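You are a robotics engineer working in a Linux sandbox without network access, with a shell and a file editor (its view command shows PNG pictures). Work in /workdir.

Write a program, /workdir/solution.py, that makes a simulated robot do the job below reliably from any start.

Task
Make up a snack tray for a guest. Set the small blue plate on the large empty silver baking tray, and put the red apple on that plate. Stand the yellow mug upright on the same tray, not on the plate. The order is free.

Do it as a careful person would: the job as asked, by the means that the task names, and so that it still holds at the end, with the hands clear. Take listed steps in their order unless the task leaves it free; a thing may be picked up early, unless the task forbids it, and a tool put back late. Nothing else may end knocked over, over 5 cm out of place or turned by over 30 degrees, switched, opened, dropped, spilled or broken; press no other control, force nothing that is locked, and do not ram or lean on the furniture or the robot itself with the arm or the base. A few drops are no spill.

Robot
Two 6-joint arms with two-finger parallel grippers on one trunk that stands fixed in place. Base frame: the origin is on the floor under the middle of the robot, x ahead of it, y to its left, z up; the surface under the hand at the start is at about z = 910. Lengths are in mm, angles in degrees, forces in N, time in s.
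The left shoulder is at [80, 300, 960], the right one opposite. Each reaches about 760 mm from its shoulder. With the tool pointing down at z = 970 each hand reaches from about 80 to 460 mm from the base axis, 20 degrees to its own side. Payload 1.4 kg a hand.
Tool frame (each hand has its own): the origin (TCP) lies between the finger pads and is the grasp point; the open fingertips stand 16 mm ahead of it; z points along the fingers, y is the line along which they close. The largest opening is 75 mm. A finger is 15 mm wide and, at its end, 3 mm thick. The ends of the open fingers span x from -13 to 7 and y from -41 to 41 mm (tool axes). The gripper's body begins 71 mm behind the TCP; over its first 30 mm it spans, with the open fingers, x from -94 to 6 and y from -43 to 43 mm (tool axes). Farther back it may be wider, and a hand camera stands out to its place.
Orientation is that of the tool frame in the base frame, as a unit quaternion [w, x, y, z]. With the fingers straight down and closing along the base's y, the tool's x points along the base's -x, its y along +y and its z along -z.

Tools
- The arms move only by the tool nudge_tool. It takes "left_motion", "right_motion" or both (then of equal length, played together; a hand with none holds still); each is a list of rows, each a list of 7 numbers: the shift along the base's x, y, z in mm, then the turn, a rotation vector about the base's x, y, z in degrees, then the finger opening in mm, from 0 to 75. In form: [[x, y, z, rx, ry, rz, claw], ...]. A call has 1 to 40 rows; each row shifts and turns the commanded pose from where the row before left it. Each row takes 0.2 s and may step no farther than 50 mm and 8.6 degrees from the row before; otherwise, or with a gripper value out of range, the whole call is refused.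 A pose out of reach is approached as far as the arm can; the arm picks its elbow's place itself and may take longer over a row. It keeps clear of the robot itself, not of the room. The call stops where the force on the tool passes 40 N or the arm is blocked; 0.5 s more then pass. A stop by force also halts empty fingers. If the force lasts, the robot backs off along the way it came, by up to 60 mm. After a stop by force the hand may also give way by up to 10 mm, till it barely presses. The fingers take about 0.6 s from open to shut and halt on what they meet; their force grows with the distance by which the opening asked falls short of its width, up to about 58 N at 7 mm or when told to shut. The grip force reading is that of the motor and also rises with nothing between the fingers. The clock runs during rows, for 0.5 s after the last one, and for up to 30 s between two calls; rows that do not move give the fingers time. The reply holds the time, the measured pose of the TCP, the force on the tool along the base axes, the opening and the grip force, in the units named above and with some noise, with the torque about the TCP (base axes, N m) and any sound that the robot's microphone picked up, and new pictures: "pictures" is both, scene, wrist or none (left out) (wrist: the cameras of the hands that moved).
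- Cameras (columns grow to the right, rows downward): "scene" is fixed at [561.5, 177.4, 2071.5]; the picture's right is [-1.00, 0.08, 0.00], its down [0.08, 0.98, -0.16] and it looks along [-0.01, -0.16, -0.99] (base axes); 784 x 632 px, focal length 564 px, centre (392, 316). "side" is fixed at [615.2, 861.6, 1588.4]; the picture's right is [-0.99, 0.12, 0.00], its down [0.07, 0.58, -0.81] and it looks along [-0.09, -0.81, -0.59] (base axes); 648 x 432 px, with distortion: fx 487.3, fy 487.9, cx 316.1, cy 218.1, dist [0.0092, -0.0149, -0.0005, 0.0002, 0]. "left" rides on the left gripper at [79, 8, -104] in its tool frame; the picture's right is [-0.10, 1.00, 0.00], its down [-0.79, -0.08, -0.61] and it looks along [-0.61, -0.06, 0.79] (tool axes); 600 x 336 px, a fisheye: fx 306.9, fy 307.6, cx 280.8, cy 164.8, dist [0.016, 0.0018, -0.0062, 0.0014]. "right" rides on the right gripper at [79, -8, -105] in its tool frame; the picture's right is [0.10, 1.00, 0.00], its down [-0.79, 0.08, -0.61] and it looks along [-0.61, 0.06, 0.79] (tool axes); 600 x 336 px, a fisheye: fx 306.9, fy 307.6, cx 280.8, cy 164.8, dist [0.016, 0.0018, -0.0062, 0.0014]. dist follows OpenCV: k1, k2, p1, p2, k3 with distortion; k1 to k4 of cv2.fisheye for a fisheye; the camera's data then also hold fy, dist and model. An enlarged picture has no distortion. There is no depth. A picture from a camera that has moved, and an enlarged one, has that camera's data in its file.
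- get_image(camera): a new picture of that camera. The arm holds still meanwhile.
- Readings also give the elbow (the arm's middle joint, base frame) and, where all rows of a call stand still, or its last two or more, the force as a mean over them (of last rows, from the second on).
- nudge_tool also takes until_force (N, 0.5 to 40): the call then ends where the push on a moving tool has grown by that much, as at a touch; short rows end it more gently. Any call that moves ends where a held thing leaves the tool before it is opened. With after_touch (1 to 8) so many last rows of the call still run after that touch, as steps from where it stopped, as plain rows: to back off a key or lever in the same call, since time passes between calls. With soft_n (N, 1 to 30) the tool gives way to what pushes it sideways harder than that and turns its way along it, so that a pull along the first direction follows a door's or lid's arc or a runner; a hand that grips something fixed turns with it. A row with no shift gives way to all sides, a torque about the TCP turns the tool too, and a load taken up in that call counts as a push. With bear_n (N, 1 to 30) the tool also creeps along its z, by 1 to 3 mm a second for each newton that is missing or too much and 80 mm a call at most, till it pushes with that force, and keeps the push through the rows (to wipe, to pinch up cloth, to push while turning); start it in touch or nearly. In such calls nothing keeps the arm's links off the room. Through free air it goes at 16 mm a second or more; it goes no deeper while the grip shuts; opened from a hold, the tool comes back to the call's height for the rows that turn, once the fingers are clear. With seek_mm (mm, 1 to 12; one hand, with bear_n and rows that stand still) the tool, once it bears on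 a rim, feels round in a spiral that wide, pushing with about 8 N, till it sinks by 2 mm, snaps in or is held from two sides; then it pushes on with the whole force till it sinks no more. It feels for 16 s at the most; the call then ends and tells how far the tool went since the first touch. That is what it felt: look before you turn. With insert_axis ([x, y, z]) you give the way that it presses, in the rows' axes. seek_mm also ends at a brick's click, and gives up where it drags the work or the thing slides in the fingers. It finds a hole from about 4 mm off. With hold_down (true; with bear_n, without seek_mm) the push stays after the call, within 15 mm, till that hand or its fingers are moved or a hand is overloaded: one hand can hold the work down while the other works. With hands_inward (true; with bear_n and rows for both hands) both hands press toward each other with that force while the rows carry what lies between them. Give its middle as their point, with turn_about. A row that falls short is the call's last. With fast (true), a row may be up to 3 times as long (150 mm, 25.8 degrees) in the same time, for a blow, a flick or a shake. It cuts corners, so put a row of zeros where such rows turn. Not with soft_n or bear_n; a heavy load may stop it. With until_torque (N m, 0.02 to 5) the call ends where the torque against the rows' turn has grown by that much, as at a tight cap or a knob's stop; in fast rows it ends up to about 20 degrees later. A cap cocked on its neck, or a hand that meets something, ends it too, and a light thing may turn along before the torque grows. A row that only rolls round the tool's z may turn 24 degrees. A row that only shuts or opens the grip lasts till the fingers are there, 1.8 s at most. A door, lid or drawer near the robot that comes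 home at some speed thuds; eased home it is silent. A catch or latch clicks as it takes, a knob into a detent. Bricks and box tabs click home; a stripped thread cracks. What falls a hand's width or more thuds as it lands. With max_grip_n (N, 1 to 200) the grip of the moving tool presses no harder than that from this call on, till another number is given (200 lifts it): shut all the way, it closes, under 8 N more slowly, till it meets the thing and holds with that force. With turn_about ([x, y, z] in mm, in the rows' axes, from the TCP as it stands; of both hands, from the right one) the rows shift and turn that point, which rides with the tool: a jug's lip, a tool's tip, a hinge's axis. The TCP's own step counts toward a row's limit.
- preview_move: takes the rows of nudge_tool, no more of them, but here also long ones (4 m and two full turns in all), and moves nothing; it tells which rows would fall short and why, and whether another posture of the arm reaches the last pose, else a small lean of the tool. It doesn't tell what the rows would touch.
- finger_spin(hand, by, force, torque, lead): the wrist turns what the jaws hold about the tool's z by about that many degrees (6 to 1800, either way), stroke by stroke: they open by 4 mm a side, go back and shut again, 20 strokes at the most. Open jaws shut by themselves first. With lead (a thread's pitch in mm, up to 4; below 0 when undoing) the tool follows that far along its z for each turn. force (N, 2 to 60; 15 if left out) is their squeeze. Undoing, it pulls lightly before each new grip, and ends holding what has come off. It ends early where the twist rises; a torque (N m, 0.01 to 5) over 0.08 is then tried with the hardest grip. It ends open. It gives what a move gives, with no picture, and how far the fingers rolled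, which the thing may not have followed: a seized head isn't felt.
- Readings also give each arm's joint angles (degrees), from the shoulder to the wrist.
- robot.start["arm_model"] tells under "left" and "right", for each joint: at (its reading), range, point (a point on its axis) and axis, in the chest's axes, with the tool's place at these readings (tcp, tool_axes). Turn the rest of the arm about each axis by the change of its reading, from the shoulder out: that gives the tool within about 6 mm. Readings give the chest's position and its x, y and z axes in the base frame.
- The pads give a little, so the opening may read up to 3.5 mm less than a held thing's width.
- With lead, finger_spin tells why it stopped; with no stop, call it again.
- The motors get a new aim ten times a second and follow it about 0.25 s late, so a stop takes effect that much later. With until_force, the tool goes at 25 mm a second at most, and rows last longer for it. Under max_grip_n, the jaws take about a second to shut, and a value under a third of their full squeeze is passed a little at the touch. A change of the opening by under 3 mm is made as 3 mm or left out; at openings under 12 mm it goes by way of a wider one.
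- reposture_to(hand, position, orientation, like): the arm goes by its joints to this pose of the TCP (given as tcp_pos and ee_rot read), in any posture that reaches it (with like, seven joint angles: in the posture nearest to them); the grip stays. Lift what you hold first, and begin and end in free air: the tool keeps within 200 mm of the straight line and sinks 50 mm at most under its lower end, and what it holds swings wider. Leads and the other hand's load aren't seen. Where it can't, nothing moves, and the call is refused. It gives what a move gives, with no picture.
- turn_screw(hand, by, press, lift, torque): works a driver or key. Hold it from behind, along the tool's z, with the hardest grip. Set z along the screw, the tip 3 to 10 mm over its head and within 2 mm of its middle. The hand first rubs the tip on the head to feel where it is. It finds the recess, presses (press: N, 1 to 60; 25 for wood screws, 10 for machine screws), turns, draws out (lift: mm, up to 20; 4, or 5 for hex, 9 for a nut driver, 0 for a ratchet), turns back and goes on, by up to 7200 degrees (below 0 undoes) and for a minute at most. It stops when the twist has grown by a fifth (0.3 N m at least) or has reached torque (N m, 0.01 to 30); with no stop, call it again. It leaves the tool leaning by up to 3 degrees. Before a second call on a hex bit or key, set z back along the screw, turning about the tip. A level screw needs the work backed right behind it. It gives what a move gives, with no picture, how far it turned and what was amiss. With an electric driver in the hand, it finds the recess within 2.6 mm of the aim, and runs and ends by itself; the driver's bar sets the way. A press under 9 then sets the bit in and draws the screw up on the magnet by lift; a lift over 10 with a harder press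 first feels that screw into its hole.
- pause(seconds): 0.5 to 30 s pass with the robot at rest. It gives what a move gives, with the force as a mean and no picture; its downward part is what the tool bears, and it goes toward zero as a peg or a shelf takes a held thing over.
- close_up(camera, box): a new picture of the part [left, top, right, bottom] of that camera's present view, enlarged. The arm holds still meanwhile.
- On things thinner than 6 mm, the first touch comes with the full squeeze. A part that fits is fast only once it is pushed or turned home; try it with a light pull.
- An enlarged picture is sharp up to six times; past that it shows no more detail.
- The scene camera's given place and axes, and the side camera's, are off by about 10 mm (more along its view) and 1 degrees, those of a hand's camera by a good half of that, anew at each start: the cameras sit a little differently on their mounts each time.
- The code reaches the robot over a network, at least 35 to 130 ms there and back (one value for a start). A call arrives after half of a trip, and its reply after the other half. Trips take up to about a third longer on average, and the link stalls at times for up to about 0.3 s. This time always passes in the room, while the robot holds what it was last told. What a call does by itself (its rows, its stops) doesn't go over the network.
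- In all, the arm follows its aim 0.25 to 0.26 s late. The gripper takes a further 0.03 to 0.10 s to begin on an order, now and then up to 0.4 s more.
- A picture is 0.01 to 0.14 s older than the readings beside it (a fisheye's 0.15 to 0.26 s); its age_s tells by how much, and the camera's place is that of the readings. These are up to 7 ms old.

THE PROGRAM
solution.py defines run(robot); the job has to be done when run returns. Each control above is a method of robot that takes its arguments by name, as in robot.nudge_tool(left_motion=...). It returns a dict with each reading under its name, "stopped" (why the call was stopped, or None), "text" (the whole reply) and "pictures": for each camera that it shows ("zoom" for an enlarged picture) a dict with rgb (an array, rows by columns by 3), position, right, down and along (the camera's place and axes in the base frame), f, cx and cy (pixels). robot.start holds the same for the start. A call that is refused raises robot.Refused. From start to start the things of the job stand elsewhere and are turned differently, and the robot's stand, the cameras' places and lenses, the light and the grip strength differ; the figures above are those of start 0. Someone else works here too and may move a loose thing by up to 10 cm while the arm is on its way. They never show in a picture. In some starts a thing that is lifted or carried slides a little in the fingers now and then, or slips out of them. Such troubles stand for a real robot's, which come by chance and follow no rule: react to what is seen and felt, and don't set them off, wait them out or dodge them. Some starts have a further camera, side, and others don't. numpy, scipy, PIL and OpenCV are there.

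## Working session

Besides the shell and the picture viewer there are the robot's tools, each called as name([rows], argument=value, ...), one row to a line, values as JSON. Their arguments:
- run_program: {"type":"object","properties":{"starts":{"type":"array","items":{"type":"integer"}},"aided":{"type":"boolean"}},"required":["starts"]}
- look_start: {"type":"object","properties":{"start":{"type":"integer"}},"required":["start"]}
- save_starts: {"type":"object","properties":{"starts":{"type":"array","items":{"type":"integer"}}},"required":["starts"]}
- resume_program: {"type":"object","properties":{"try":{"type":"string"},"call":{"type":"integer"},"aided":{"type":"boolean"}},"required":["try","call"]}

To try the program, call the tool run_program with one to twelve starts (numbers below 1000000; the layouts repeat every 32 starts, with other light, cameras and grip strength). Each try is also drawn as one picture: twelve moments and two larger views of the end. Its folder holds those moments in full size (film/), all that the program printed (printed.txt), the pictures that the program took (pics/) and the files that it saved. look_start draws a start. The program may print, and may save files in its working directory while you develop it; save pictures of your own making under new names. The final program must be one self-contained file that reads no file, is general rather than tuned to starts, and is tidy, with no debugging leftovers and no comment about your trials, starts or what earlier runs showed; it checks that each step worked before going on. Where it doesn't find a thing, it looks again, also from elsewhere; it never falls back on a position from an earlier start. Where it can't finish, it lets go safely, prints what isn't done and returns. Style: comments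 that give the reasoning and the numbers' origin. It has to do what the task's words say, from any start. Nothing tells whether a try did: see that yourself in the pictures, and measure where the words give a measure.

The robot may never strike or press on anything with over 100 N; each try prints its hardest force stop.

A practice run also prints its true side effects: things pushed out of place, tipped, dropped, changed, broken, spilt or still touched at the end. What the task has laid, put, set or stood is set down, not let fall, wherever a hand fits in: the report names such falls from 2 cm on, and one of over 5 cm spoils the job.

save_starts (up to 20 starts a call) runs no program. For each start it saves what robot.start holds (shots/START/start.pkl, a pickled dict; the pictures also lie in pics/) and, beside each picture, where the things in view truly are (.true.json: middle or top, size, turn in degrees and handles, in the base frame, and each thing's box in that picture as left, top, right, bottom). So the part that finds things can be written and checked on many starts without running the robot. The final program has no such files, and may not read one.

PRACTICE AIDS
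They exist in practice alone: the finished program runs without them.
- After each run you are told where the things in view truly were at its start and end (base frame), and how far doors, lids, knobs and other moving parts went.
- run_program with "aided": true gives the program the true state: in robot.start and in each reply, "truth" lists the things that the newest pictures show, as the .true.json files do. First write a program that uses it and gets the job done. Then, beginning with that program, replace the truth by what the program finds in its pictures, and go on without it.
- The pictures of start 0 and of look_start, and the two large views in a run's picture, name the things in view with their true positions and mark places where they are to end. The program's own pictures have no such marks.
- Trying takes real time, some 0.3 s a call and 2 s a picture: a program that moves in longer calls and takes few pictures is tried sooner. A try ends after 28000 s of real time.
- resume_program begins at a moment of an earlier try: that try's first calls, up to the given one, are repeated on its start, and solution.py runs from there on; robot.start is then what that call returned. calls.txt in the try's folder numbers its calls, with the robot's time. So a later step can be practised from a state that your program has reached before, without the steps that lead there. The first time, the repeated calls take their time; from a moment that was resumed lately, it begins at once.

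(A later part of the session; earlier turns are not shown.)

View /tmp/a.png

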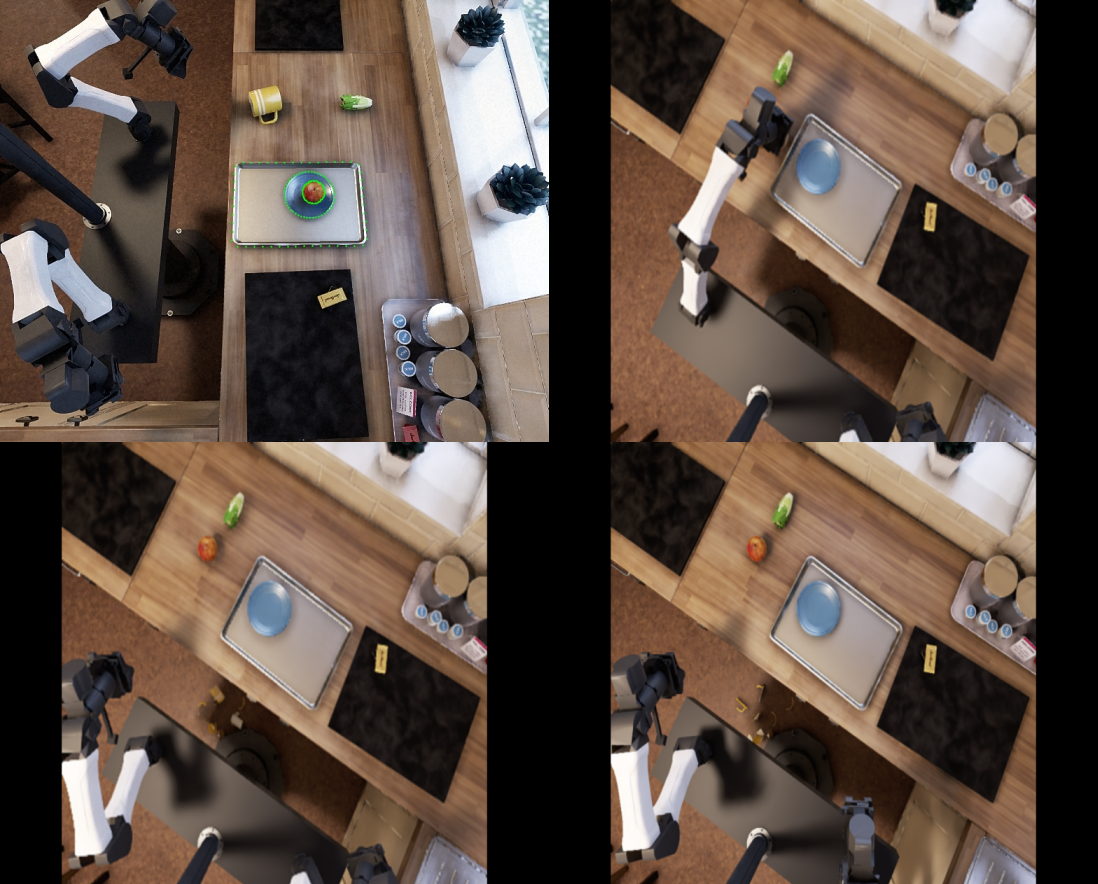

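```bash
cd /workdir; ls; ls dev; wc -l dev/p*.py; cat dev/build.sh
```

```text
__pycache__
dev
dev_v1
dev_v2
pics
runs
shots
solution.py
start0
view
apple_looks.pkl
build.sh
col.py
dev_v4_build.py
ed.py
final_v1.py
final_v2.py
final_v3.py
final_v4.py
final_v5.py
final_v6.py
final_v7.py
lib.py
manh.py
mont.py
mug_held.pkl
p0_const.py
p1_geom.py
p2_arm.py
p3_motion.py
p4_vision.py
p5_hand.py
p6_plan.py
p7_job.py
plate_held.pkl
summ.py
t_apple.py
t_apple2.py
t_cal.py
t_carry.py
t_carry2.py
t_grip.py
t_held.py
t_heldapple.py
t_kin.py
t_lag.py
t_lie.py
t_lie2.py
t_log.py
t_mug0.py
t_mug1.py
t_mug2.py
t_mug3.py
t_mug4.py
t_mug5.py
t_mug6.py
t_pic.py
t_pl0.py
t_plan.py
t_reach.py
t_right.py
t_scene.py
t_stem.py
t_x.py
t_zoom.py
tips.py
tips2.py
x_again.py
x_base.py
x_blind.py
x_dev.py
x_drop.py
x_drop2.py
x_held.py
x_lay.py
x_log.py
x_shallow.py
x_tumble.py
x_tumble1.py
x_window.py
x_zoom.py
   26 dev/p0_const.py
  140 dev/p1_geom.py
   85 dev/p2_arm.py
  142 dev/p3_motion.py
  396 dev/p4_vision.py
   68 dev/p5_hand.py
  357 dev/p6_plan.py
  487 dev/p7_job.py
 1701 total
#!/bin/bash
# build.sh [final]: concatenates the modules; without "final" the dev hooks are appended
cd /workdir
if [ "$1" = final ]; then cat dev/p[0-9]_*.py > solution.py; else cat dev/p[0-9]_*.py dev/x_dev.py > solution.py; fi
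python3 -m py_compile solution.py
```

```bash
cd /workdir; cat dev/p0*.py dev/p1*.py
```

```text
"""Makes up a snack tray: the blue plate on the baking tray, the apple on the plate, the mug beside it.

The scene camera gives the layout, to within a few centimetres. Each grasp is then steered by the hand's own
camera, which measures the thing against the fingers, so that the errors of the arm's readings drop out. Things
are carried low and in short stretches, with a look after each, and are set down by feel. After every attempt
the arm leaves the view and a new survey decides what is still to do; the same loop takes up a thing that was
moved or has slipped, and stands the apple up again if it has come to lie on its side. Lengths are in mm and
angles in degrees, in the base frame unless stated.
"""
import cv2
import numpy as np
from scipy import ndimage, optimize
from scipy.spatial.transform import Rotation

TOP = 910.0                                     # height of the worktop, from the robot's description
AREA = ((200.0, -750.0), (1000.0, 750.0))       # the part of it that the two arms can reach, with a margin
OPEN = 75.0                                     # the fingers' largest opening
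CAMERA = np.array([79.0, 0.0, -104.0])          # about where a hand's camera sits, in the tool frame

# Sizes of the things, as measured on them; the shapes of the plate, apple and mug follow the picture functions.
TRAY_SIZE = (390.0, 270.0, 18.0)
TRAY_CORNER = 22.0      # radius of the tray's corners
TRAY_WALL = 16.0        # from its outer edge to its flat floor
TRAY_FLOOR = 4.0        # height of that floor over the worktop
PLATE_FLOOR = 5.0       # height of the plate's flat middle over its foot
BOARD = 14.0            # thickness of the dark stone board

UP = np.array([0.0, 0.0, 1.0])


def unit(v):
    return v / np.linalg.norm(v, axis=-1, keepdims=True)


def turn(vector_deg):
    """Rotation matrix of a rotation vector in degrees."""
    return Rotation.from_rotvec(vector_deg, degrees=True).as_matrix()


def turn_between(a, b):
    """Rotation vector (degrees, base axes) that takes orientation a to b."""
    return Rotation.from_matrix(b @ a.T).as_rotvec(degrees=True)


def angle_between(a, b):
    """Degrees between unit vectors."""
    return np.degrees(np.arccos(np.clip((a * b).sum(-1), -1, 1)))


def tipping(way):
    """The shortest turn that takes the upright to this direction."""
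    return turn(angle_between(UP, way) * heading(bearing(way) + 90))


def heading(degrees):
    """Level unit vector(s) at this angle from the base's x."""
    a = np.radians(degrees)
    return np.stack([np.cos(a), np.sin(a), np.zeros_like(a)], axis=-1)


def bearing(v):
    """Angle of a direction from the base's x, seen from above."""
    return np.degrees(np.arctan2(v[1], v[0]))


def wrap(degrees):
    return (degrees + 180.0) % 360.0 - 180.0


def tool_axes(yaw, tilt, roll):
    """Tool orientation: fingers tilted from straight down toward `yaw`, then rolled about themselves."""
    down = np.diag([-1.0, 1.0, -1.0])
    return (turn(np.multiply.outer(yaw, UP)) @ turn(np.multiply.outer(tilt, [0, -1, 0])) @ down
            @ turn(np.multiply.outer(roll, UP)))


def combinations(*values):
    """Every combination of the given values, as flat arrays."""
    return [g.ravel() for g in np.meshgrid(*values, indexing="ij")]


def between(a, b, t):
    """The pose a fraction t of the way from pose a to pose b."""
    return a[0] + t * (b[0] - a[0]), turn(t * turn_between(a[1], b[1])) @ a[1]


def stacked(poses):
    """A list of poses as one array of places and one of orientations."""
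    return tuple(np.array(part) for part in zip(*poses))


def apart(a, b):
    """Level distance between points."""
    return np.linalg.norm((a - b)[..., :2], axis=-1)


class View:
    """A picture with its camera model; points are in the base frame."""

    def __init__(self, picture):
        self.rgb = np.ascontiguousarray(picture["rgb"])
        self.height, self.width = self.rgb.shape[:2]
        self.position = np.array(picture["position"], float)
        self.axes = np.column_stack([picture[k] for k in ("right", "down", "along")]).astype(float)
        self.f = np.array([picture["f"], picture.get("fy", picture["f"])], float)
        self.centre = np.array([picture["cx"], picture["cy"]], float)
        self.model = picture.get("model")
        self.dist = np.array(picture.get("dist", np.zeros(5)), float)
        self.hidden = np.zeros((self.height, self.width), np.uint8)    # where the robot's own hand is
        # Ratios of the colour channels hardly change with shade; the 8 keeps the grain of dark parts quiet.
        logs = np.log(cv2.GaussianBlur(self.rgb.astype(np.float32), (0, 0), 0.8) + 8)
        self.light = logs.mean(axis=2)
        self.red = logs[..., 0] - logs[..., 1]
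        self.warm = logs[..., 1] - logs[..., 2]

    def _fisheye(self, angle):
        a2 = angle * angle
        k = self.dist
        return angle * (1 + a2 * (k[0] + a2 * (k[1] + a2 * (k[2] + a2 * k[3]))))

    def _radial(self, r2):
        return 1 + r2 * (self.dist[0] + r2 * self.dist[1])

    def project(self, points):
        """Pixel positions of points."""
        c = (np.asarray(points, float) - self.position) @ self.axes
        if self.model == "fisheye":
            r = np.maximum(np.hypot(c[..., 0], c[..., 1]), 1e-9)
            xy = c[..., :2] * (self._fisheye(np.arctan2(r, c[..., 2])) / r)[..., None]
        else:
            xy = c[..., :2] / np.maximum(c[..., 2:], 1e-6)
            xy = xy * self._radial(np.minimum((xy * xy).sum(-1), 2.0))[..., None]
        return xy * self.f + self.centre

    def rays(self, pixels):
        """Unit directions in which these pixels look."""
        xy = (np.asarray(pixels, float) - self.centre) / self.f
        r = np.maximum(np.linalg.norm(xy, axis=-1), 1e-9)
        if self.model == "fisheye":
            angle = r.copy()
            for _ in range(4):
                angle = angle + r - self._fisheye(angle)
            c = np.concatenate([xy * (np.sin(angle) / r)[..., None], np.cos(angle)[..., None]], -1)
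        else:
            xy = xy / self._radial(r * r)[..., None]
            c = unit(np.concatenate([xy, np.ones_like(r)[..., None]], -1))
        return c @ self.axes.T

    def on_level(self, pixels, z):
        """Where the rays through these pixels meet the level plane at height z."""
        d = self.rays(pixels)
        return self.position + d * ((z - self.position[2]) / np.minimum(d[..., 2:], -1e-3))

    def shows(self, pixels):
        """Which pixel positions lie within the picture and are not behind the hand."""
        u, v = np.round(pixels[..., 0]).astype(int), np.round(pixels[..., 1]).astype(int)
        within = (u >= 2) & (v >= 2) & (u < self.width - 2) & (v < self.height - 2)
        return within & (self.hidden[np.where(within, v, 0), np.where(within, u, 0)] == 0)

    def pixels_per_mm(self, point):
        return self.f[0] / np.linalg.norm(point - self.position)


def sample(image, pixels):
    """Bilinear values of an image at pixel positions of any shape."""
    return ndimage.map_coordinates(image, [pixels[..., 1], pixels[..., 0]], order=1, mode="nearest")
```

```bash
cd /workdir; cat dev/p2*.py dev/p3*.py
```

```text
class Trouble(Exception):
    """A step did not work; the job goes on with a fresh look."""


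class Linkage:
    """Closed-form kinematics of one arm, with the lengths taken from robot.start["arm_model"].

    Angles: swing about the upright, shoulder, elbow, wrist pitch, wrist yaw (0 in the arm's plane), roll.
    """

    def __init__(self, model, chest):
        swing, shoulder, _, elbow, pitch, yaw, _ = np.array(model["point"]) + chest
        axes = np.array(model["tool_axes"])
        tcp = np.array(model["tcp"]) + chest
        self.foot = np.array([swing[0], swing[1], shoulder[2]])
        self.shoulder_out = np.linalg.norm((shoulder - swing)[:2])
        self.upper = np.linalg.norm(elbow - shoulder)
        self.fore = np.linalg.norm(pitch - elbow)
        # The wrist's middle is where the yaw axis passes the pitch joint most closely.
        yaw_axis = unit(np.array(model["axis"][5]))
        wrist = yaw + yaw_axis * ((pitch - yaw) @ yaw_axis)
        self.drop = np.linalg.norm(wrist - pitch)
        self.tcp_from_wrist = axes @ (tcp - wrist) * [1, 0, 1]
        bend = np.degrees(np.arccos(unit(elbow - shoulder) @ unit(pitch - elbow)))
        self.straight = model["at"][3] - bend
        ranges = np.array(model["range"], float)[[0, 1, 3, 4, 5, 6]]
        ranges[0] = [-140, 140]               # what the swing has both ways, whichever way its reading counts
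        ranges[2, 0] = self.straight + 6      # the elbow must not pass through straight and fold downward
        ranges[4] -= 90
        self.low, self.high = ranges.T

    def solve(self, p, R):
        """Joint angles of tool poses (any number), and their room: degrees to the nearest joint's end.

        Near full stretch the elbow turns far for a millimetre, so there 2 mm of reach count as a degree.
        """
        wrist = p - R @ self.tcp_from_wrist - self.foot
        swing = np.arctan2(wrist[..., 1], wrist[..., 0])
        out = heading(np.degrees(swing))
        left = np.cross(UP, out)
        x, z = R[..., 0], R[..., 2]
        yaw = np.arcsin(np.clip((z * left).sum(-1), -1, 1))
        pitch = np.arctan2((z * out).sum(-1), z[..., 2]) % (2 * np.pi)
        r = np.hypot(wrist[..., 0], wrist[..., 1]) - self.drop * np.sin(pitch) - self.shoulder_out
        h = wrist[..., 2] - self.drop * np.cos(pitch)
        d = np.hypot(r, h)
        a, b = self.upper, self.fore
        shoulder = np.arctan2(r, h) - np.arccos(np.clip((a * a + d * d - b * b) / (2 * a * d), -1, 1))
        bend = np.arccos(np.clip((d * d - a * a - b * b) / (2 * a * b), -1, 1))
        elbow = bend + np.radians(self.straight)
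        x0 = np.cross(left, np.sin(pitch)[..., None] * out + np.cos(pitch)[..., None] * UP)
        roll = np.arctan2((x * np.cross(z, x0)).sum(-1), (x * x0).sum(-1))
        q = np.degrees(np.stack(np.broadcast_arrays(swing, shoulder, elbow, pitch - shoulder - elbow, yaw, roll), -1))
        return q, np.minimum(np.minimum(q - self.low, self.high - q).min(-1), (a + b - 2 - d) / 2)

    def joints(self, q):
        """Places of the elbow, the pitch joint and the wrist's middle."""
        out = heading(q[..., 0])

        def link(degrees):
            a = np.radians(degrees)[..., None]
            return np.sin(a) * out + np.cos(a) * UP

        elbow = self.foot + self.shoulder_out * out + self.upper * link(q[..., 1])
        pitch = elbow + self.fore * link(q[..., 1] + q[..., 2] - self.straight)
        return elbow, pitch, pitch + self.drop * link(q[..., 1:4].sum(-1))

    def pose(self, q):
        """Tool pose of one set of joint angles."""
        q = np.asarray(q, float)
        R = tool_axes(q[0], 180 - q[1:4].sum(), 0) @ turn([-q[4], 0, 0]) @ turn([0, 0, q[5]])
        return self.joints(q)[2] + R @ self.tcp_from_wrist, R

    def nearest(self, p, R):
        """This pose, or the nearest within reach at the same height: drawn toward the shoulder and tilted outward."""
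        if self.solve(p, R)[1] >= 1:
            return p, R
        out = heading(bearing(p - self.foot))
        draw, tilt = combinations(np.arange(0, 121, 2.0), np.arange(0, 41, 2.0))
        ps, Rs = p - draw[:, None] * out, turn(tilt[:, None] * np.cross(out, UP)) @ R
        # Tilting swings the camera down, and a load with it, so it counts for more than drawing back.
        best = np.argmin(draw + 6 * tilt + 200 * np.maximum(1 - self.solve(ps, Rs)[1], 0))
        return ps[best], Rs[best]


def eased(count):
    """Fractions of a move, one a row, that start and end gently."""
    t = np.arange(1, count + 1) / count
    return t if count < 4 else 0.4 * t + 0.6 * (1 - np.cos(np.pi * t)) / 2


def length_in_rows(a, b, step):
    """Rows that a move between two poses takes at `step` mm a row; the eased middle is 1.35 times the mean."""
    degrees = min(8.0, step / 4 + 2)
    return 1.35 * max(np.linalg.norm(b[0] - a[0]) / step, np.linalg.norm(turn_between(a[1], b[1])) / degrees)


def line(a, b, step):
    """Poses along the straight way from pose a to pose b."""
    count = int(np.ceil(length_in_rows(a, b, step) - 1e-3))
    return [between(a, b, t) for t in eased(count)] if count > 0 else []


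class Arm:
    """One arm: its readings, its moves and its camera.

    The joints are soft, so each lags its command by a friction angle against its last motion and by the sag under
    a load. Moves name the poses that the readings should show; both lags are added to the commands.
    """

    # Half the play between a joint's rest coming from one side and from the other, in degrees, taken on the low side.
    FRICTION = np.array([0.15, 0.5, 0.3, 0.25, 0.3, 0.25])

    def __init__(self, robot, side):
        self.robot, self.side = robot, side
        self.linkage = Linkage(robot.start["arm_model"][side], np.array(robot.start["chest position"]))
        self._read(robot.start)
        self.aim = self.pose            # the commanded pose
        self.play = np.zeros(6)         # which way each joint last moved, from -1 to 1
        self.sag = np.zeros(6)          # by how much each joint gives under the load
        self.opening = OPEN
        self.sign = 1 if side == "left" else -1
        self.mount = None               # the camera's place and axes in the tool frame
        self.offset = np.zeros(3)       # where this hand sees a thing, less where the scene camera sees it

    @property
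    def pose(self):
        return self.p, self.R

    def _read(self, reply):
        self.reply = reply
        w, x, y, z = reply[self.side + "_ee_rot"]
        self.p = np.array(reply[self.side + "_tcp_pos"], float)
        self.R = Rotation.from_quat([x, y, z, w]).as_matrix()
        self.q = self.linkage.solve(self.p, self.R)[0]
        self.width = reply[self.side + "_gripper_width"]

    def _play(self, aims, wait=0, **options):
        """Sends commanded poses as rows (50 mm and 8.6 degrees at most, 40 a call), then `wait` still rows."""
        rows, last = [], self.aim
        for aim in aims:
            step = np.concatenate([aim[0] - last[0], turn_between(last[1], aim[1])])
            parts = int(max(np.linalg.norm(step[:3]) / 49.0, np.linalg.norm(step[3:]) / 8.5)) + 1
            rows += [[*(step / parts).tolist(), float(self.opening)]] * parts
            last = aim
        rows += [[0.0] * 6 + [float(self.opening)]] * wait
        for first in range(0, len(rows), 40):
            try:
                self._read(self.robot.nudge_tool(**{self.side + "_motion": rows[first:first + 40]}, **options))
            except self.robot.Refused as refusal:
                raise Trouble(f"a move of the {self.side} arm was refused: {refusal}")
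            if self.reply["stopped"]:       # after a stop the robot commands the measured pose
                self.aim, self.play, self.sag = self.pose, np.zeros(6), np.zeros(6)
                raise Trouble(f"the {self.side} arm stopped: {self.reply['stopped']}")
            # The command stays where the arm got to. Still rows don't change it, whatever the reply says of them.
            if aims and "out of reach" in self.reply["text"]:
                last = self._aim_for(self.q)
                break
        self.aim = last

    def _aim_for(self, q):
        """The command under which the joints come to rest at the angles q."""
        aimed = q + self.sag + self.FRICTION * self.play
        return self.linkage.pose(np.clip(aimed, self.linkage.low, self.linkage.high))

    def follow(self, poses, learn=True):
        """Moves through poses; with learn, what is left of the lag afterwards counts as sag from then on."""
        aims, last = [], self.q
        for pose in poses:
            q = self.linkage.solve(*self.linkage.nearest(*pose))[0]
            self.play = np.clip(self.play + (q - last) / 0.1, -1, 1)
            # Near full stretch a short way turns the elbow far, and a brisk turn sets the soft arm swinging by
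            # 30 mm. It may turn by a degree a row at a bend of 14 degrees, by 9 at three times that.
            bend = max(min(q[2], last[2]) - self.linkage.straight, 14)
            parts = int(abs(q[2] - last[2]) / (bend / 14) ** 2) + 1
            aims += [self._aim_for(last + (q - last) * (k + 1) / parts) for k in range(parts)]
            last = q
        self._play(aims)
        if learn:
            lag = self.linkage.solve(*self.aim)[0] - self.q
            self.sag = np.clip(lag - self.FRICTION * self.play, -7, 7)

    def settle(self, p, R, within=1.5, step=20.0, tries=3):
        """Goes straight to a pose and corrects until the readings agree with it."""
        p, R = self.linkage.nearest(p, R)
        for _ in range(tries):
            if np.linalg.norm(self.p - p) < within and np.linalg.norm(turn_between(self.R, R)) < within:
                break
            self.follow(line(self.pose, (p, R), step))

    def relax(self):
        """Commands the present pose, so that the arm neither bears a load nor presses on anything."""
        self.play, self.sag = np.zeros(6), np.zeros(6)
        self._play(line(self.aim, self.pose, 8.0))

    def grip(self, opening, **options):
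        """Opens or shuts the fingers and gives them the time for it."""
        self.opening = opening
        self._play([], wait=2, **options)

    def by_joints(self, a, b, step):
        """Poses from a to b with all joints turning evenly, so that every one is within reach."""
        qa, qb = self.linkage.solve(*a)[0], self.linkage.solve(*b)[0]
        coarse = [self.linkage.pose(qa + t * (qb - qa)) for t in np.linspace(0, 1, 5)]
        count = int(sum(length_in_rows(u, v, step) for u, v in zip(coarse, coarse[1:]))) + 1
        return [self.linkage.pose(qa + t * (qb - qa)) for t in eased(count)]

    def picture(self):
        """A picture of the hand's camera, after a still row: it is up to 0.26 s older than the readings."""
        self._play([], wait=1, pictures="wrist")
        return View(self.reply["pictures"][self.side])

    def calibrate(self, views):
        """Finds where the hand's camera sits; views: pictures of the open hand, the last one from here."""
        view = views[-1]
        shift, contrast = mount_error(view, np.mean([v.light for v in views], axis=0), self.p, self.R, self.width)
        self.mount = (self.R.T @ (view.position - self.p) + shift, self.R.T @ view.axes)
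        return contrast

    def look(self):
        """A picture of the hand's camera, placed by the calibrated mount, with the hand masked out."""
        view = self.picture()
        view.position, view.axes = self.p + self.R @ self.mount[0], self.R @ self.mount[1]
        hide_hand(view, self.p, self.R, self.width)
        return view
```

```bash
cd /workdir; cat dev/p4*.py
```

```text
def revolved(profile):
    """Surface points of a round thing from its (radius, height) profile."""
    ring = heading(np.arange(0, 360, 5.0))
    return np.concatenate([r * ring + h * UP for r, h in profile])


def tray_rim():
    """Points round the tray's outer edge, just under its top."""
    half = np.array([TRAY_SIZE[0], TRAY_SIZE[1], 0]) / 2 - [TRAY_CORNER, TRAY_CORNER, 0]
    ring = heading(np.arange(2.5, 360, 5.0))
    return np.sign(ring) * half + TRAY_CORNER * ring + (TRAY_SIZE[2] - 2) * UP


class Shape:
    """What a thing looks like: its surface about the middle of its foot, and a map of its colour.

    contrast: by how much that map falls at the least across the thing's outline.
    """

    def __init__(self, name, surface, colour, contrast, mouth=None):
        self.name, self.surface, self.colour, self.contrast = name, surface, colour, contrast
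        self.mouth = mouth      # the ring round an opening that has another colour
        self.middle = UP * (surface[:, 2].max() + surface[:, 2].min()) / 2
        self.radius = np.linalg.norm(surface[:, :2], axis=1).max()

    def edges(self, view, foot, R, count=90):
        """Points on the thing's outline (own frame) and picture directions that lead out of its colour."""
        loops = [(self.surface, 1.0)]
        if self.mouth is not None and (view.position - foot) @ R[:, 2] > self.mouth[0, 2] + 5:
            loops.append((self.mouth, -1.0))
        points, normals = [], []
        for cloud, sign in loops:
            pixels = view.project(foot + cloud @ R.T)
            order = cv2.convexHull(pixels.astype(np.float32), returnPoints=False)[:, 0]
            order = np.append(order, order[0])
            run = np.append(0, np.cumsum(np.linalg.norm(np.diff(pixels[order], axis=0), axis=1)))
            at = np.linspace(0, run[-1], count, endpoint=False)
            spread = np.column_stack([np.interp(at, run, cloud[order, k]) for k in range(3)])
            pixels = view.project(foot + spread @ R.T)
            along = np.roll(pixels, -1, axis=0) - np.roll(pixels, 1, axis=0)
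            normal = unit(along[:, ::-1] * [1, -1] + 1e-9)
            points.append(spread)
            normals.append(normal * sign * np.sign((normal * (pixels - pixels.mean(0))).sum()))
        points, normals = np.concatenate(points), np.concatenate(normals)
        if self.mouth is not None and unit(view.position - foot) @ R[:, 2] > 0.75 and view.model != "fisheye":
            # Seen steeply from afar, a glossy side only mirrors what it stands on; the rim keeps its colour.
            keep = points[:, 2] > self.mouth[0, 2] - 5
            return points[keep], normals[keep]
        return points, normals


class Sighting:
    """Where a thing was seen: the middle of its foot and its orientation.

    visible: the share of its outline that the picture shows; matched: the share of that which lies on an edge.
    The apple is taken as a ball that stands upright however it lies; only `stem` tells where its top is.
    """

    def __init__(self, shape, foot, R, matched=0.0, visible=0.0, stem=UP):
        self.shape, self.foot, self.R, self.matched, self.visible, self.stem = shape, foot, R, matched, visible, stem

    def shifted(self, offset):
        return Sighting(self.shape, self.foot + offset, self.R, self.matched, self.visible, self.stem)

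    def turned(self, up):
        """The same thing, turned about its middle so that its upright comes to point along `up`."""
        R = tipping(up) @ self.R
        return Sighting(self.shape, self.foot + (self.R - R) @ self.shape.middle, R)

    @property
    def lies(self):
        """Whether it has fallen over; the apple's first rest beside its foot is at 51 degrees."""
        return max(angle_between(UP, self.stem), self.tilt) > 45

    @property
    def middle(self):
        return self.foot + self.R @ self.shape.middle

    @property
    def tilt(self):
        return angle_between(UP, self.R[:, 2])

    @property
    def lean(self):
        """The turn that takes the upright to the thing's own axis."""
        return tipping(self.R[:, 2])


def blue(view):
    """Blue against red; dark parts are left out, as the black of the robot and the stone board is bluish too."""
    return np.clip(-view.red - view.warm, 0.0, 0.7) * np.clip(view.light - 3.6, 0, 1)


def red(view):
    """The apple runs from red to orange; the mug's yellow and the pinkish sachets are held down."""
    beyond_orange = np.maximum(view.warm - 2.2 * view.red, 0)
    return np.clip(view.red + 0.4 * np.minimum(view.warm, 0.9) - 0.6 * beyond_orange, 0.25, 1.1)


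def yellow(view):
    """Wood has about equal red and warm ratios; lettuce has a negative red one."""
    return np.clip(view.warm - view.red + 3 * np.minimum(view.red + 0.02, 0), -0.05, 0.6)


def metal(view):
    """The tray's rim mirrors the white ceiling and window, so it is less red than the wood."""
    return -np.clip(view.red, -0.1, 0.35)


def fit_outline(view, start, freedom, reaches, pivot=None, edges=None):
    """Moves a shape until its outline lies on colour edges of the picture.

    freedom: how far (mm, degrees) x, y, z and the turns about them are likely to be from `start`.
    reaches: how far (mm) to look for the edge in each round.
    pivot: the point about which it turns, if not its middle.
    edges: a function to use instead of the shape's own.
    """
    shape = start.shape
    colour = shape.colour(view)
    freedom = np.maximum(np.array(freedom, float), 1e-3)
    scale = view.pixels_per_mm(start.foot + shape.middle)
    blur = max(1.0, 0.7 * scale)
    pivot = start.middle if pivot is None else pivot
    x = np.zeros(6)

    def placed(x):
        change = turn(x[3:] * freedom[3:])
        return pivot + x[:3] * freedom[:3] + change @ (start.foot - pivot), change @ start.R

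    for reach in reaches:
        foot, R = placed(x)
        points, normals = (edges or shape.edges)(view, foot, R)
        pixels = view.project(foot + points @ R.T)
        span = max(reach * scale, 2.0)
        offsets = np.arange(-np.ceil(span + 2 * blur), np.ceil(span + 2 * blur) + 0.1, 0.5)
        across = pixels[:, None] + offsets[:, None] * normals[:, None]
        fall = -ndimage.gaussian_filter1d(sample(colour, across), 2 * blur, axis=1, order=1) * 5 * blur
        fall *= ndimage.minimum_filter1d(view.shows(across), int(4 * blur) | 1, axis=1)
        best = np.argmax(fall * np.exp(-0.5 * (offsets / span) ** 2) * (np.abs(offsets) <= span), axis=1)
        strength = fall[np.arange(len(best)), best] / shape.contrast
        shown = view.shows(pixels + 2 * blur * normals) & view.shows(pixels - 2 * blur * normals)
        use = shown & (strength > 0.5)
        if use.sum() < 12:
            return Sighting(shape, foot, R)
        found = (pixels + offsets[best, None] * normals)[use]
        weight = np.sqrt(np.minimum(strength[use], 1.5) / 1.5)
        slack = max(0.3 * span, 1.0 * scale, 0.8)

        def misses(x):
            foot, R = placed(x)
            return ((view.project(foot + points[use] @ R.T) - found) * normals[use]).sum(1)

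        def residuals(x):
            # Far misses count less (Cauchy), and neighbouring points share their errors, hence the half.
            m = misses(x) / slack
            return np.concatenate([0.5 * weight * np.sign(m) * np.sqrt(np.log1p(m * m)) * 2, x])

        x = optimize.least_squares(residuals, x, method="lm", max_nfev=80).x
    close = np.abs(misses(x)) < max(1.8 * scale, 1.2)
    return Sighting(shape, *placed(x), close.sum() / max(shown.sum(), 1), shown.mean())


def likely_places(view, shape, places, R, count):
    """Those of the given foot places at which the shape's outline best parts its colour from the rest."""
    colour = shape.colour(view)
    scale = view.pixels_per_mm(places.mean(0) + shape.middle)
    size = int(4 * scale) | 1
    inner = cv2.dilate(cv2.blur(colour, (3, 3)), np.ones((size, size), np.uint8))
    outer = cv2.blur(colour, (size, size))
    # To save time, only the places are scored at which a dozen points of the surface meet the most colour.
    probes = 0.9 * (shape.surface[::len(shape.surface) // 12 + 1] - shape.middle) + shape.middle
    tint = sample(inner * (view.hidden == 0), view.project(places[:, None] + probes @ R.T)).mean(1)
    places = places[np.argsort(-tint)[:6000]]
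    score = np.zeros(len(places))
    cell = np.floor(places[:, :2] / 80) @ [1, 1000]       # the outline changes with the place
    for key in np.unique(cell):
        here = cell == key
        points, normals = shape.edges(view, places[here].mean(0), R, 36)
        pixels = view.project(places[here, None] + points @ R.T)
        inside, outside = pixels - 2.5 * scale * normals, pixels + 7 * scale * normals
        shown = view.shows(inside) & view.shows(outside)
        step = np.minimum(sample(inner, inside) - sample(outer, outside), 2.5 * shape.contrast)
        score[here] = (step * shown).sum(1) / np.maximum(shown.sum(1), 0.5 * len(points))
    best = []
    while len(best) < count and score.max() > 0.35 * shape.contrast:
        best.append(places[score.argmax()])
        score[np.linalg.norm(places - best[-1], axis=1) < 20] = 0
    return best


def grid(low, high, z, step=4.0):
    """Places at height z between two corners."""
    x, y = np.mgrid[low[0]:high[0]:step, low[1]:high[1]:step]
    return np.column_stack([x.ravel(), y.ravel(), np.full(x.size, z)])


def find(view, shape, places, freedom, R=np.eye(3), least=0.5):
    """The best sighting of a shape among the given foot places, or None."""
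    fits = [fit_outline(view, Sighting(shape, place, R), freedom, (9, 6, 4, 3, 3))
            for place in likely_places(view, shape, places, R, 3)]
    fits = [fit for fit in fits if fit.matched >= least and fit.visible >= 0.3]
    return max(fits, key=lambda fit: fit.matched * np.sqrt(fit.visible), default=None)


def edge_measure(view, scale):
    """A function that tells how clearly edges of any colour run through pixels, square to the given normals.

    It gives about 1 on an outline and 0 elsewhere. Glare and shade change gradually, so their slope is taken off;
    grain slopes along an edge as much as across it.
    """
    blur = max(1.0, 0.6 * scale)
    logs = np.dstack([view.light, 1.5 * view.red, view.warm])
    crisp = cv2.GaussianBlur(logs, (0, 0), blur) - cv2.GaussianBlur(logs, (0, 0), 3 * blur)
    slopes = 40 * blur * np.stack(np.gradient(crisp, axis=(1, 0)), -1)

    def measure(pixels, normals):
        u, v = np.moveaxis(np.clip(pixels.round().astype(int), 0, [view.width - 1, view.height - 1]), -1, 0)
        across, along = (np.linalg.norm((slopes[v, u] * way[:, None]).sum(-1), axis=-1)
                         for way in (normals, normals[:, ::-1] * [1, -1]))
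        return (np.log1p(across) - np.log1p(along)) * view.shows(pixels)

    return measure


def find_apple(view, expected, places):
    """The apple among the given foot places, in the picture of a hand's camera, or None.

    From so low its skin mirrors the window and the plate, and much of its edge isn't red. So its colour only gives
    the direction; the size of its whole outline gives the distance.
    """
    middle = expected.middle
    scale, distance = view.pixels_per_mm(middle), np.linalg.norm(middle - view.position)
    measure, colour = edge_measure(view, scale), red(view)
    best = (0.7, None)          # a point on an edge scores about 1, and most of the outline has to lie on one
    for place in likely_places(view, APPLE, places, np.eye(3), 2):
        middle = view.position + distance * unit(place + APPLE.middle - view.position)
        # 9 mm to the sides and a third of the distance, then finely round the best of those.
        for aside, farther, count in ((9.0, 0.3, 13), (1.5, 0.04, 7)):
            apple = expected.shifted(middle - APPLE.middle - expected.foot).turned(expected.stem)
            points, normals = APPLE.edges(view, apple.foot, apple.R, 60)
            sight = middle - view.position
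            right = unit(np.cross(sight, view.axes[:, 1]))
            k = np.linspace(-1, 1, count)
            a, b, c = (x[:, None] for x in combinations(aside * k, aside * k, farther * np.linspace(-1, 1, count + 4)))
            shifts = (sight + a * right + b * np.cross(unit(sight), right)) * np.exp(c) - sight
            pixels = view.project(apple.foot + points @ apple.R.T + shifts[:, None])
            shown = view.shows(pixels)
            redder = sample(colour, pixels - 4 * scale * normals) - sample(colour, pixels + 4 * scale * normals)
            score = (measure(pixels, normals) + 0.2 * np.clip(redder / 0.25, -1, 1) * shown * (aside > 2)).sum(1)
            score /= np.maximum(shown.sum(1), 30)
            middle = middle + shifts[score.argmax()]
        if score.max() > best[0]:
            best = (score.max(), Sighting(APPLE, middle - APPLE.middle, np.eye(3), score.max(), stem=expected.stem))
    return best[1]


def find_stem(view, apple):
    """Which way the apple's stem points, from an enlarged picture: its outline, a hollow's rim and the stem show it."""
    middle = apple.middle
    scale, toward = view.pixels_per_mm(middle), unit(view.position - middle)
    measure = edge_measure(view, scale)
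    wide, narrow = (np.ones((int(mm * scale) | 1,) * 2, np.uint8) for mm in (4, 2))
    thin_and_dark = np.minimum(cv2.dilate(cv2.morphologyEx(view.light, cv2.MORPH_BLACKHAT, wide), narrow), 0.8)
    shifts = scale * np.column_stack(combinations(*[np.arange(-6, 6.1, 0.75)] * 2))[:, None]
    # Beside its foot and its top it has three flat sides to rest on.
    stems = [UP, -UP] + [turn(tilt * way) @ UP for tilt in (51, 87, 125) for way in heading(np.arange(0, 360, 10.0))]
    scores = []
    for stem in stems:
        lying, facing = apple.turned(stem), stem @ toward
        points, normals = APPLE.edges(view, lying.foot, lying.R, 60)
        outline = view.project(lying.foot + points @ lying.R.T)
        score = measure(outline + shifts, normals).sum(1)
        rim = view.project(lying.foot + revolved([APPLE_PROFILE[-1 if facing > 0 else 0]])[::2] @ lying.R.T)
        normals = unit(np.gradient(rim, axis=0)[:, ::-1] * [1, -1] + 1e-9)
        inside = np.linalg.norm(rim[:, None] - outline, axis=-1).min(1) > 2.5 * scale
        score += measure(rim[inside] + shifts, normals[inside]).sum(1)
        # The stem ends 64 mm over the foot; from the side only its last 4 mm stand out.
        heights = np.array([[62.0], [58.0], [54.0]] if facing > 0.3 else [[62.0]])
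        if facing > -0.25:
            score += 20 * (sample(thin_and_dark, view.project(lying.foot + heights * stem) + shifts) - 0.4).mean(1)
        scores.append(score.max())
    # The outline's 60 points score about 1 each on an edge. A poorer fit isn't acted on, nor a lead of under 10.
    return stems[np.argmax(scores)] if max(scores) > max(60, scores[0] + 10) else UP


def striped_edges(view, foot, R):
    """The mug's edges from close by, where those of its stripes are the sharpest, and free of glare."""
    points, normals = MUG.edges(view, foot, R, 60)
    near_side = MUG.radius * heading(bearing((view.position - foot) @ R) + np.linspace(-55, 55, 12))
    for stripe in STRIPES:
        for height, sign in zip(stripe, (1, -1)):
            arc = near_side + height * UP
            along = np.gradient(view.project(foot + arc @ R.T), axis=0)
            points, normals = np.vstack([points, arc]), np.vstack([normals, sign * unit(along[:, ::-1] * [1, -1])])
    return points, normals


def turned_to_handle(view, mug):
    """The mug's sighting with its x along the handle."""
    ways = heading(np.arange(0, 360, 5.0))
    loop = HANDLE[:, :1] * ways[:, None] + HANDLE[:, 1:] * UP
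    pixels = view.project(mug.foot + loop @ mug.R.T)
    body = np.zeros_like(view.hidden)
    outline = view.project(mug.foot + (MUG.surface * [1.1, 1.1, 1]) @ mug.R.T)
    cv2.fillConvexPoly(body, cv2.convexHull(outline.round().astype(np.int32)), 1)
    shown = view.shows(pixels) & (sample(body, pixels) == 0)
    size = int(4 * view.pixels_per_mm(mug.foot)) | 1
    colour = sample(cv2.dilate(yellow(view), np.ones((size, size), np.uint8)), pixels)
    wood = np.median(colour[shown]) if shown.any() else 0.0
    # What is hidden may be the handle: it counts a little, so that it wins where no handle shows.
    score = np.where(shown, np.minimum((colour - wood) / 0.3, 1.0), 0.25).mean(1)
    score = ndimage.gaussian_filter1d(score, 1.0, mode="wrap")
    return Sighting(MUG, mug.foot, mug.R @ turn([0, 0, 5.0 * score.argmax()]), mug.matched, mug.visible)


def find_lying_mug(view):
    """A mug on its side, in the picture of a fixed camera, or None. Its stripes tell which end is the mouth."""
    fits = []
    for way in heading(np.arange(0, 180, 20.0)):
        R = tipping(way)
        for place in likely_places(view, MUG, grid(*AREA, TOP + MUG.radius), R, 1):
            for start in Sighting(MUG, place, R), Sighting(MUG, place + 2 * R @ MUG.middle, tipping(-way)):
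                fit = fit_outline(view, start, [10, 10, 0, 0, 0, 10], (9, 6, 4))
                fits.append(fit_outline(view, fit, [3, 3, 0, 0, 0, 3], (4, 3, 3), edges=striped_edges))
    best = max(fits, key=lambda fit: fit.matched, default=None)
    return turned_to_handle(view, best) if best is not None and best.matched >= 0.7 else None


def find_clutter(view, known):
    """Upright cylinders (x, y, radius, top) over the green and yellow things that are not part of the job."""
    step = 4.0
    tint, shown, xy = top_view(view, view.warm - view.red, TOP + 25, step)
    light = top_view(view, view.light, TOP + 25, step)[0]
    coloured = (tint > np.median(tint[shown]) + 0.22) & (light > 3.9) & shown
    for shape, radius in ((MUG, 100), (APPLE, 40)):       # the mug's rim is far above the level that is looked at
        if shape in known:
            coloured &= apart(xy, known[shape].middle[:2]) > radius
    coloured = ndimage.binary_dilation(ndimage.binary_opening(coloured), iterations=1)
    # All are taken to be as high as the tallest, the lettuce.
    rows = np.dstack([xy, np.full(coloured.shape, 6.0), np.full(coloured.shape, TOP + 46)])
    return rows[::2, ::2][coloured[::2, ::2]]


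def top_view(view, image, z, step):
    """An image of this view as seen from straight above at height z, over the work area; rows run along x."""
    x, y = np.mgrid[AREA[0][0]:AREA[1][0]:step, AREA[0][1]:AREA[1][1]:step]
    pixels = view.project(np.stack([x, y, np.full(x.shape, float(z))], -1))
    return sample(image, pixels), view.shows(pixels), np.stack([x, y], -1)


def is_dark(view, light):
    """The stone board and the robot have less than 40 % of the brightness of the wood that fills most of a picture."""
    return light < np.percentile(view.light, 70) - 0.9


def find_tray(view, height_freedom=0):
    """The tray: a bright rectangle of its size whose rim is less red and more streaked than the wood round it."""
    step, z = 3.0, TOP + TRAY_SIZE[2]
    light, shown, xy = top_view(view, view.light, z, step)
    grey = top_view(view, metal(view), z, step)[0]
    streaks = np.minimum(ndimage.gaussian_gradient_magnitude(light, 0.7), 0.15)
    rimlike = ((grey + 1.5 * streaks) * shown + -0.2 * ~shown).astype(np.float32)
    dark = (is_dark(view, light) | ~shown).astype(np.float32)
    k = np.arange(-85, 86) * step
    offsets = np.stack(np.meshgrid(k, k, indexing="ij"), -1)
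    best = (-1.0, None)
    for yaw in np.arange(-90.0, 90.0, 3.0):
        depth = tray_depth(offsets @ turn([0, 0, yaw])[:2, :2])
        rim, beyond, floor = (depth > 0) & (depth < 12), (depth < -5) & (depth > -15), depth > 20
        score = (cv2.filter2D(rimlike, -1, rim / rim.sum() - beyond / beyond.sum())
                 - 0.3 * cv2.filter2D(dark, -1, floor / floor.sum()))
        if score.max() > best[0]:
            place = xy.reshape(-1, 2)[score.argmax()]
            best = (score.max(), Sighting(TRAY, np.append(place, TOP), turn([0, 0, yaw])))
    # The whole rim stands out from the wood by about 0.15; more than half of that is asked for.
    return fit_outline(view, best[1], [10, 10, height_freedom, 0, 0, 3], (8, 5, 4)) if best[0] > 0.09 else None


def tray_depth(local):
    """How far points (tray's own x, y) lie inside its outer edge; negative outside."""
    d = np.abs(local[..., :2]) - (np.array(TRAY_SIZE[:2]) / 2 - TRAY_CORNER)
    return TRAY_CORNER - np.linalg.norm(np.maximum(d, 0), axis=-1) - np.minimum(d.max(-1), 0)


# Profiles are (radius, height) in mm. Of the plate only the rim shows as an edge.
PLATE = Shape("plate", revolved([(75, 17.5)]), blue, 0.12)
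APPLE_PROFILE = [(10.5, 0), (21.5, 4.7), (30.7, 20.4), (33, 35.4), (27.8, 52.3), (18, 59.6)]
APPLE = Shape("apple", revolved(APPLE_PROFILE), red, 0.12)
MUG = Shape("mug", revolved([(36, 0)] + [(40, h) for h in np.linspace(6, 91, 8)]), yellow, 0.12,
            mouth=revolved([(36, 91)]))
TRAY = Shape("tray", tray_rim(), metal, 0.06)
# The middle line of the mug's handle: distance from the mug's axis, height.
HANDLE = np.array([(50, 78), (59, 77), (67, 71), (71, 60), (71, 48), (68, 36), (60, 26), (50, 22)], float)
STRIPES = [(54.0, 61.5), (67.0, 74.5)]      # the heights between which the mug is white
```

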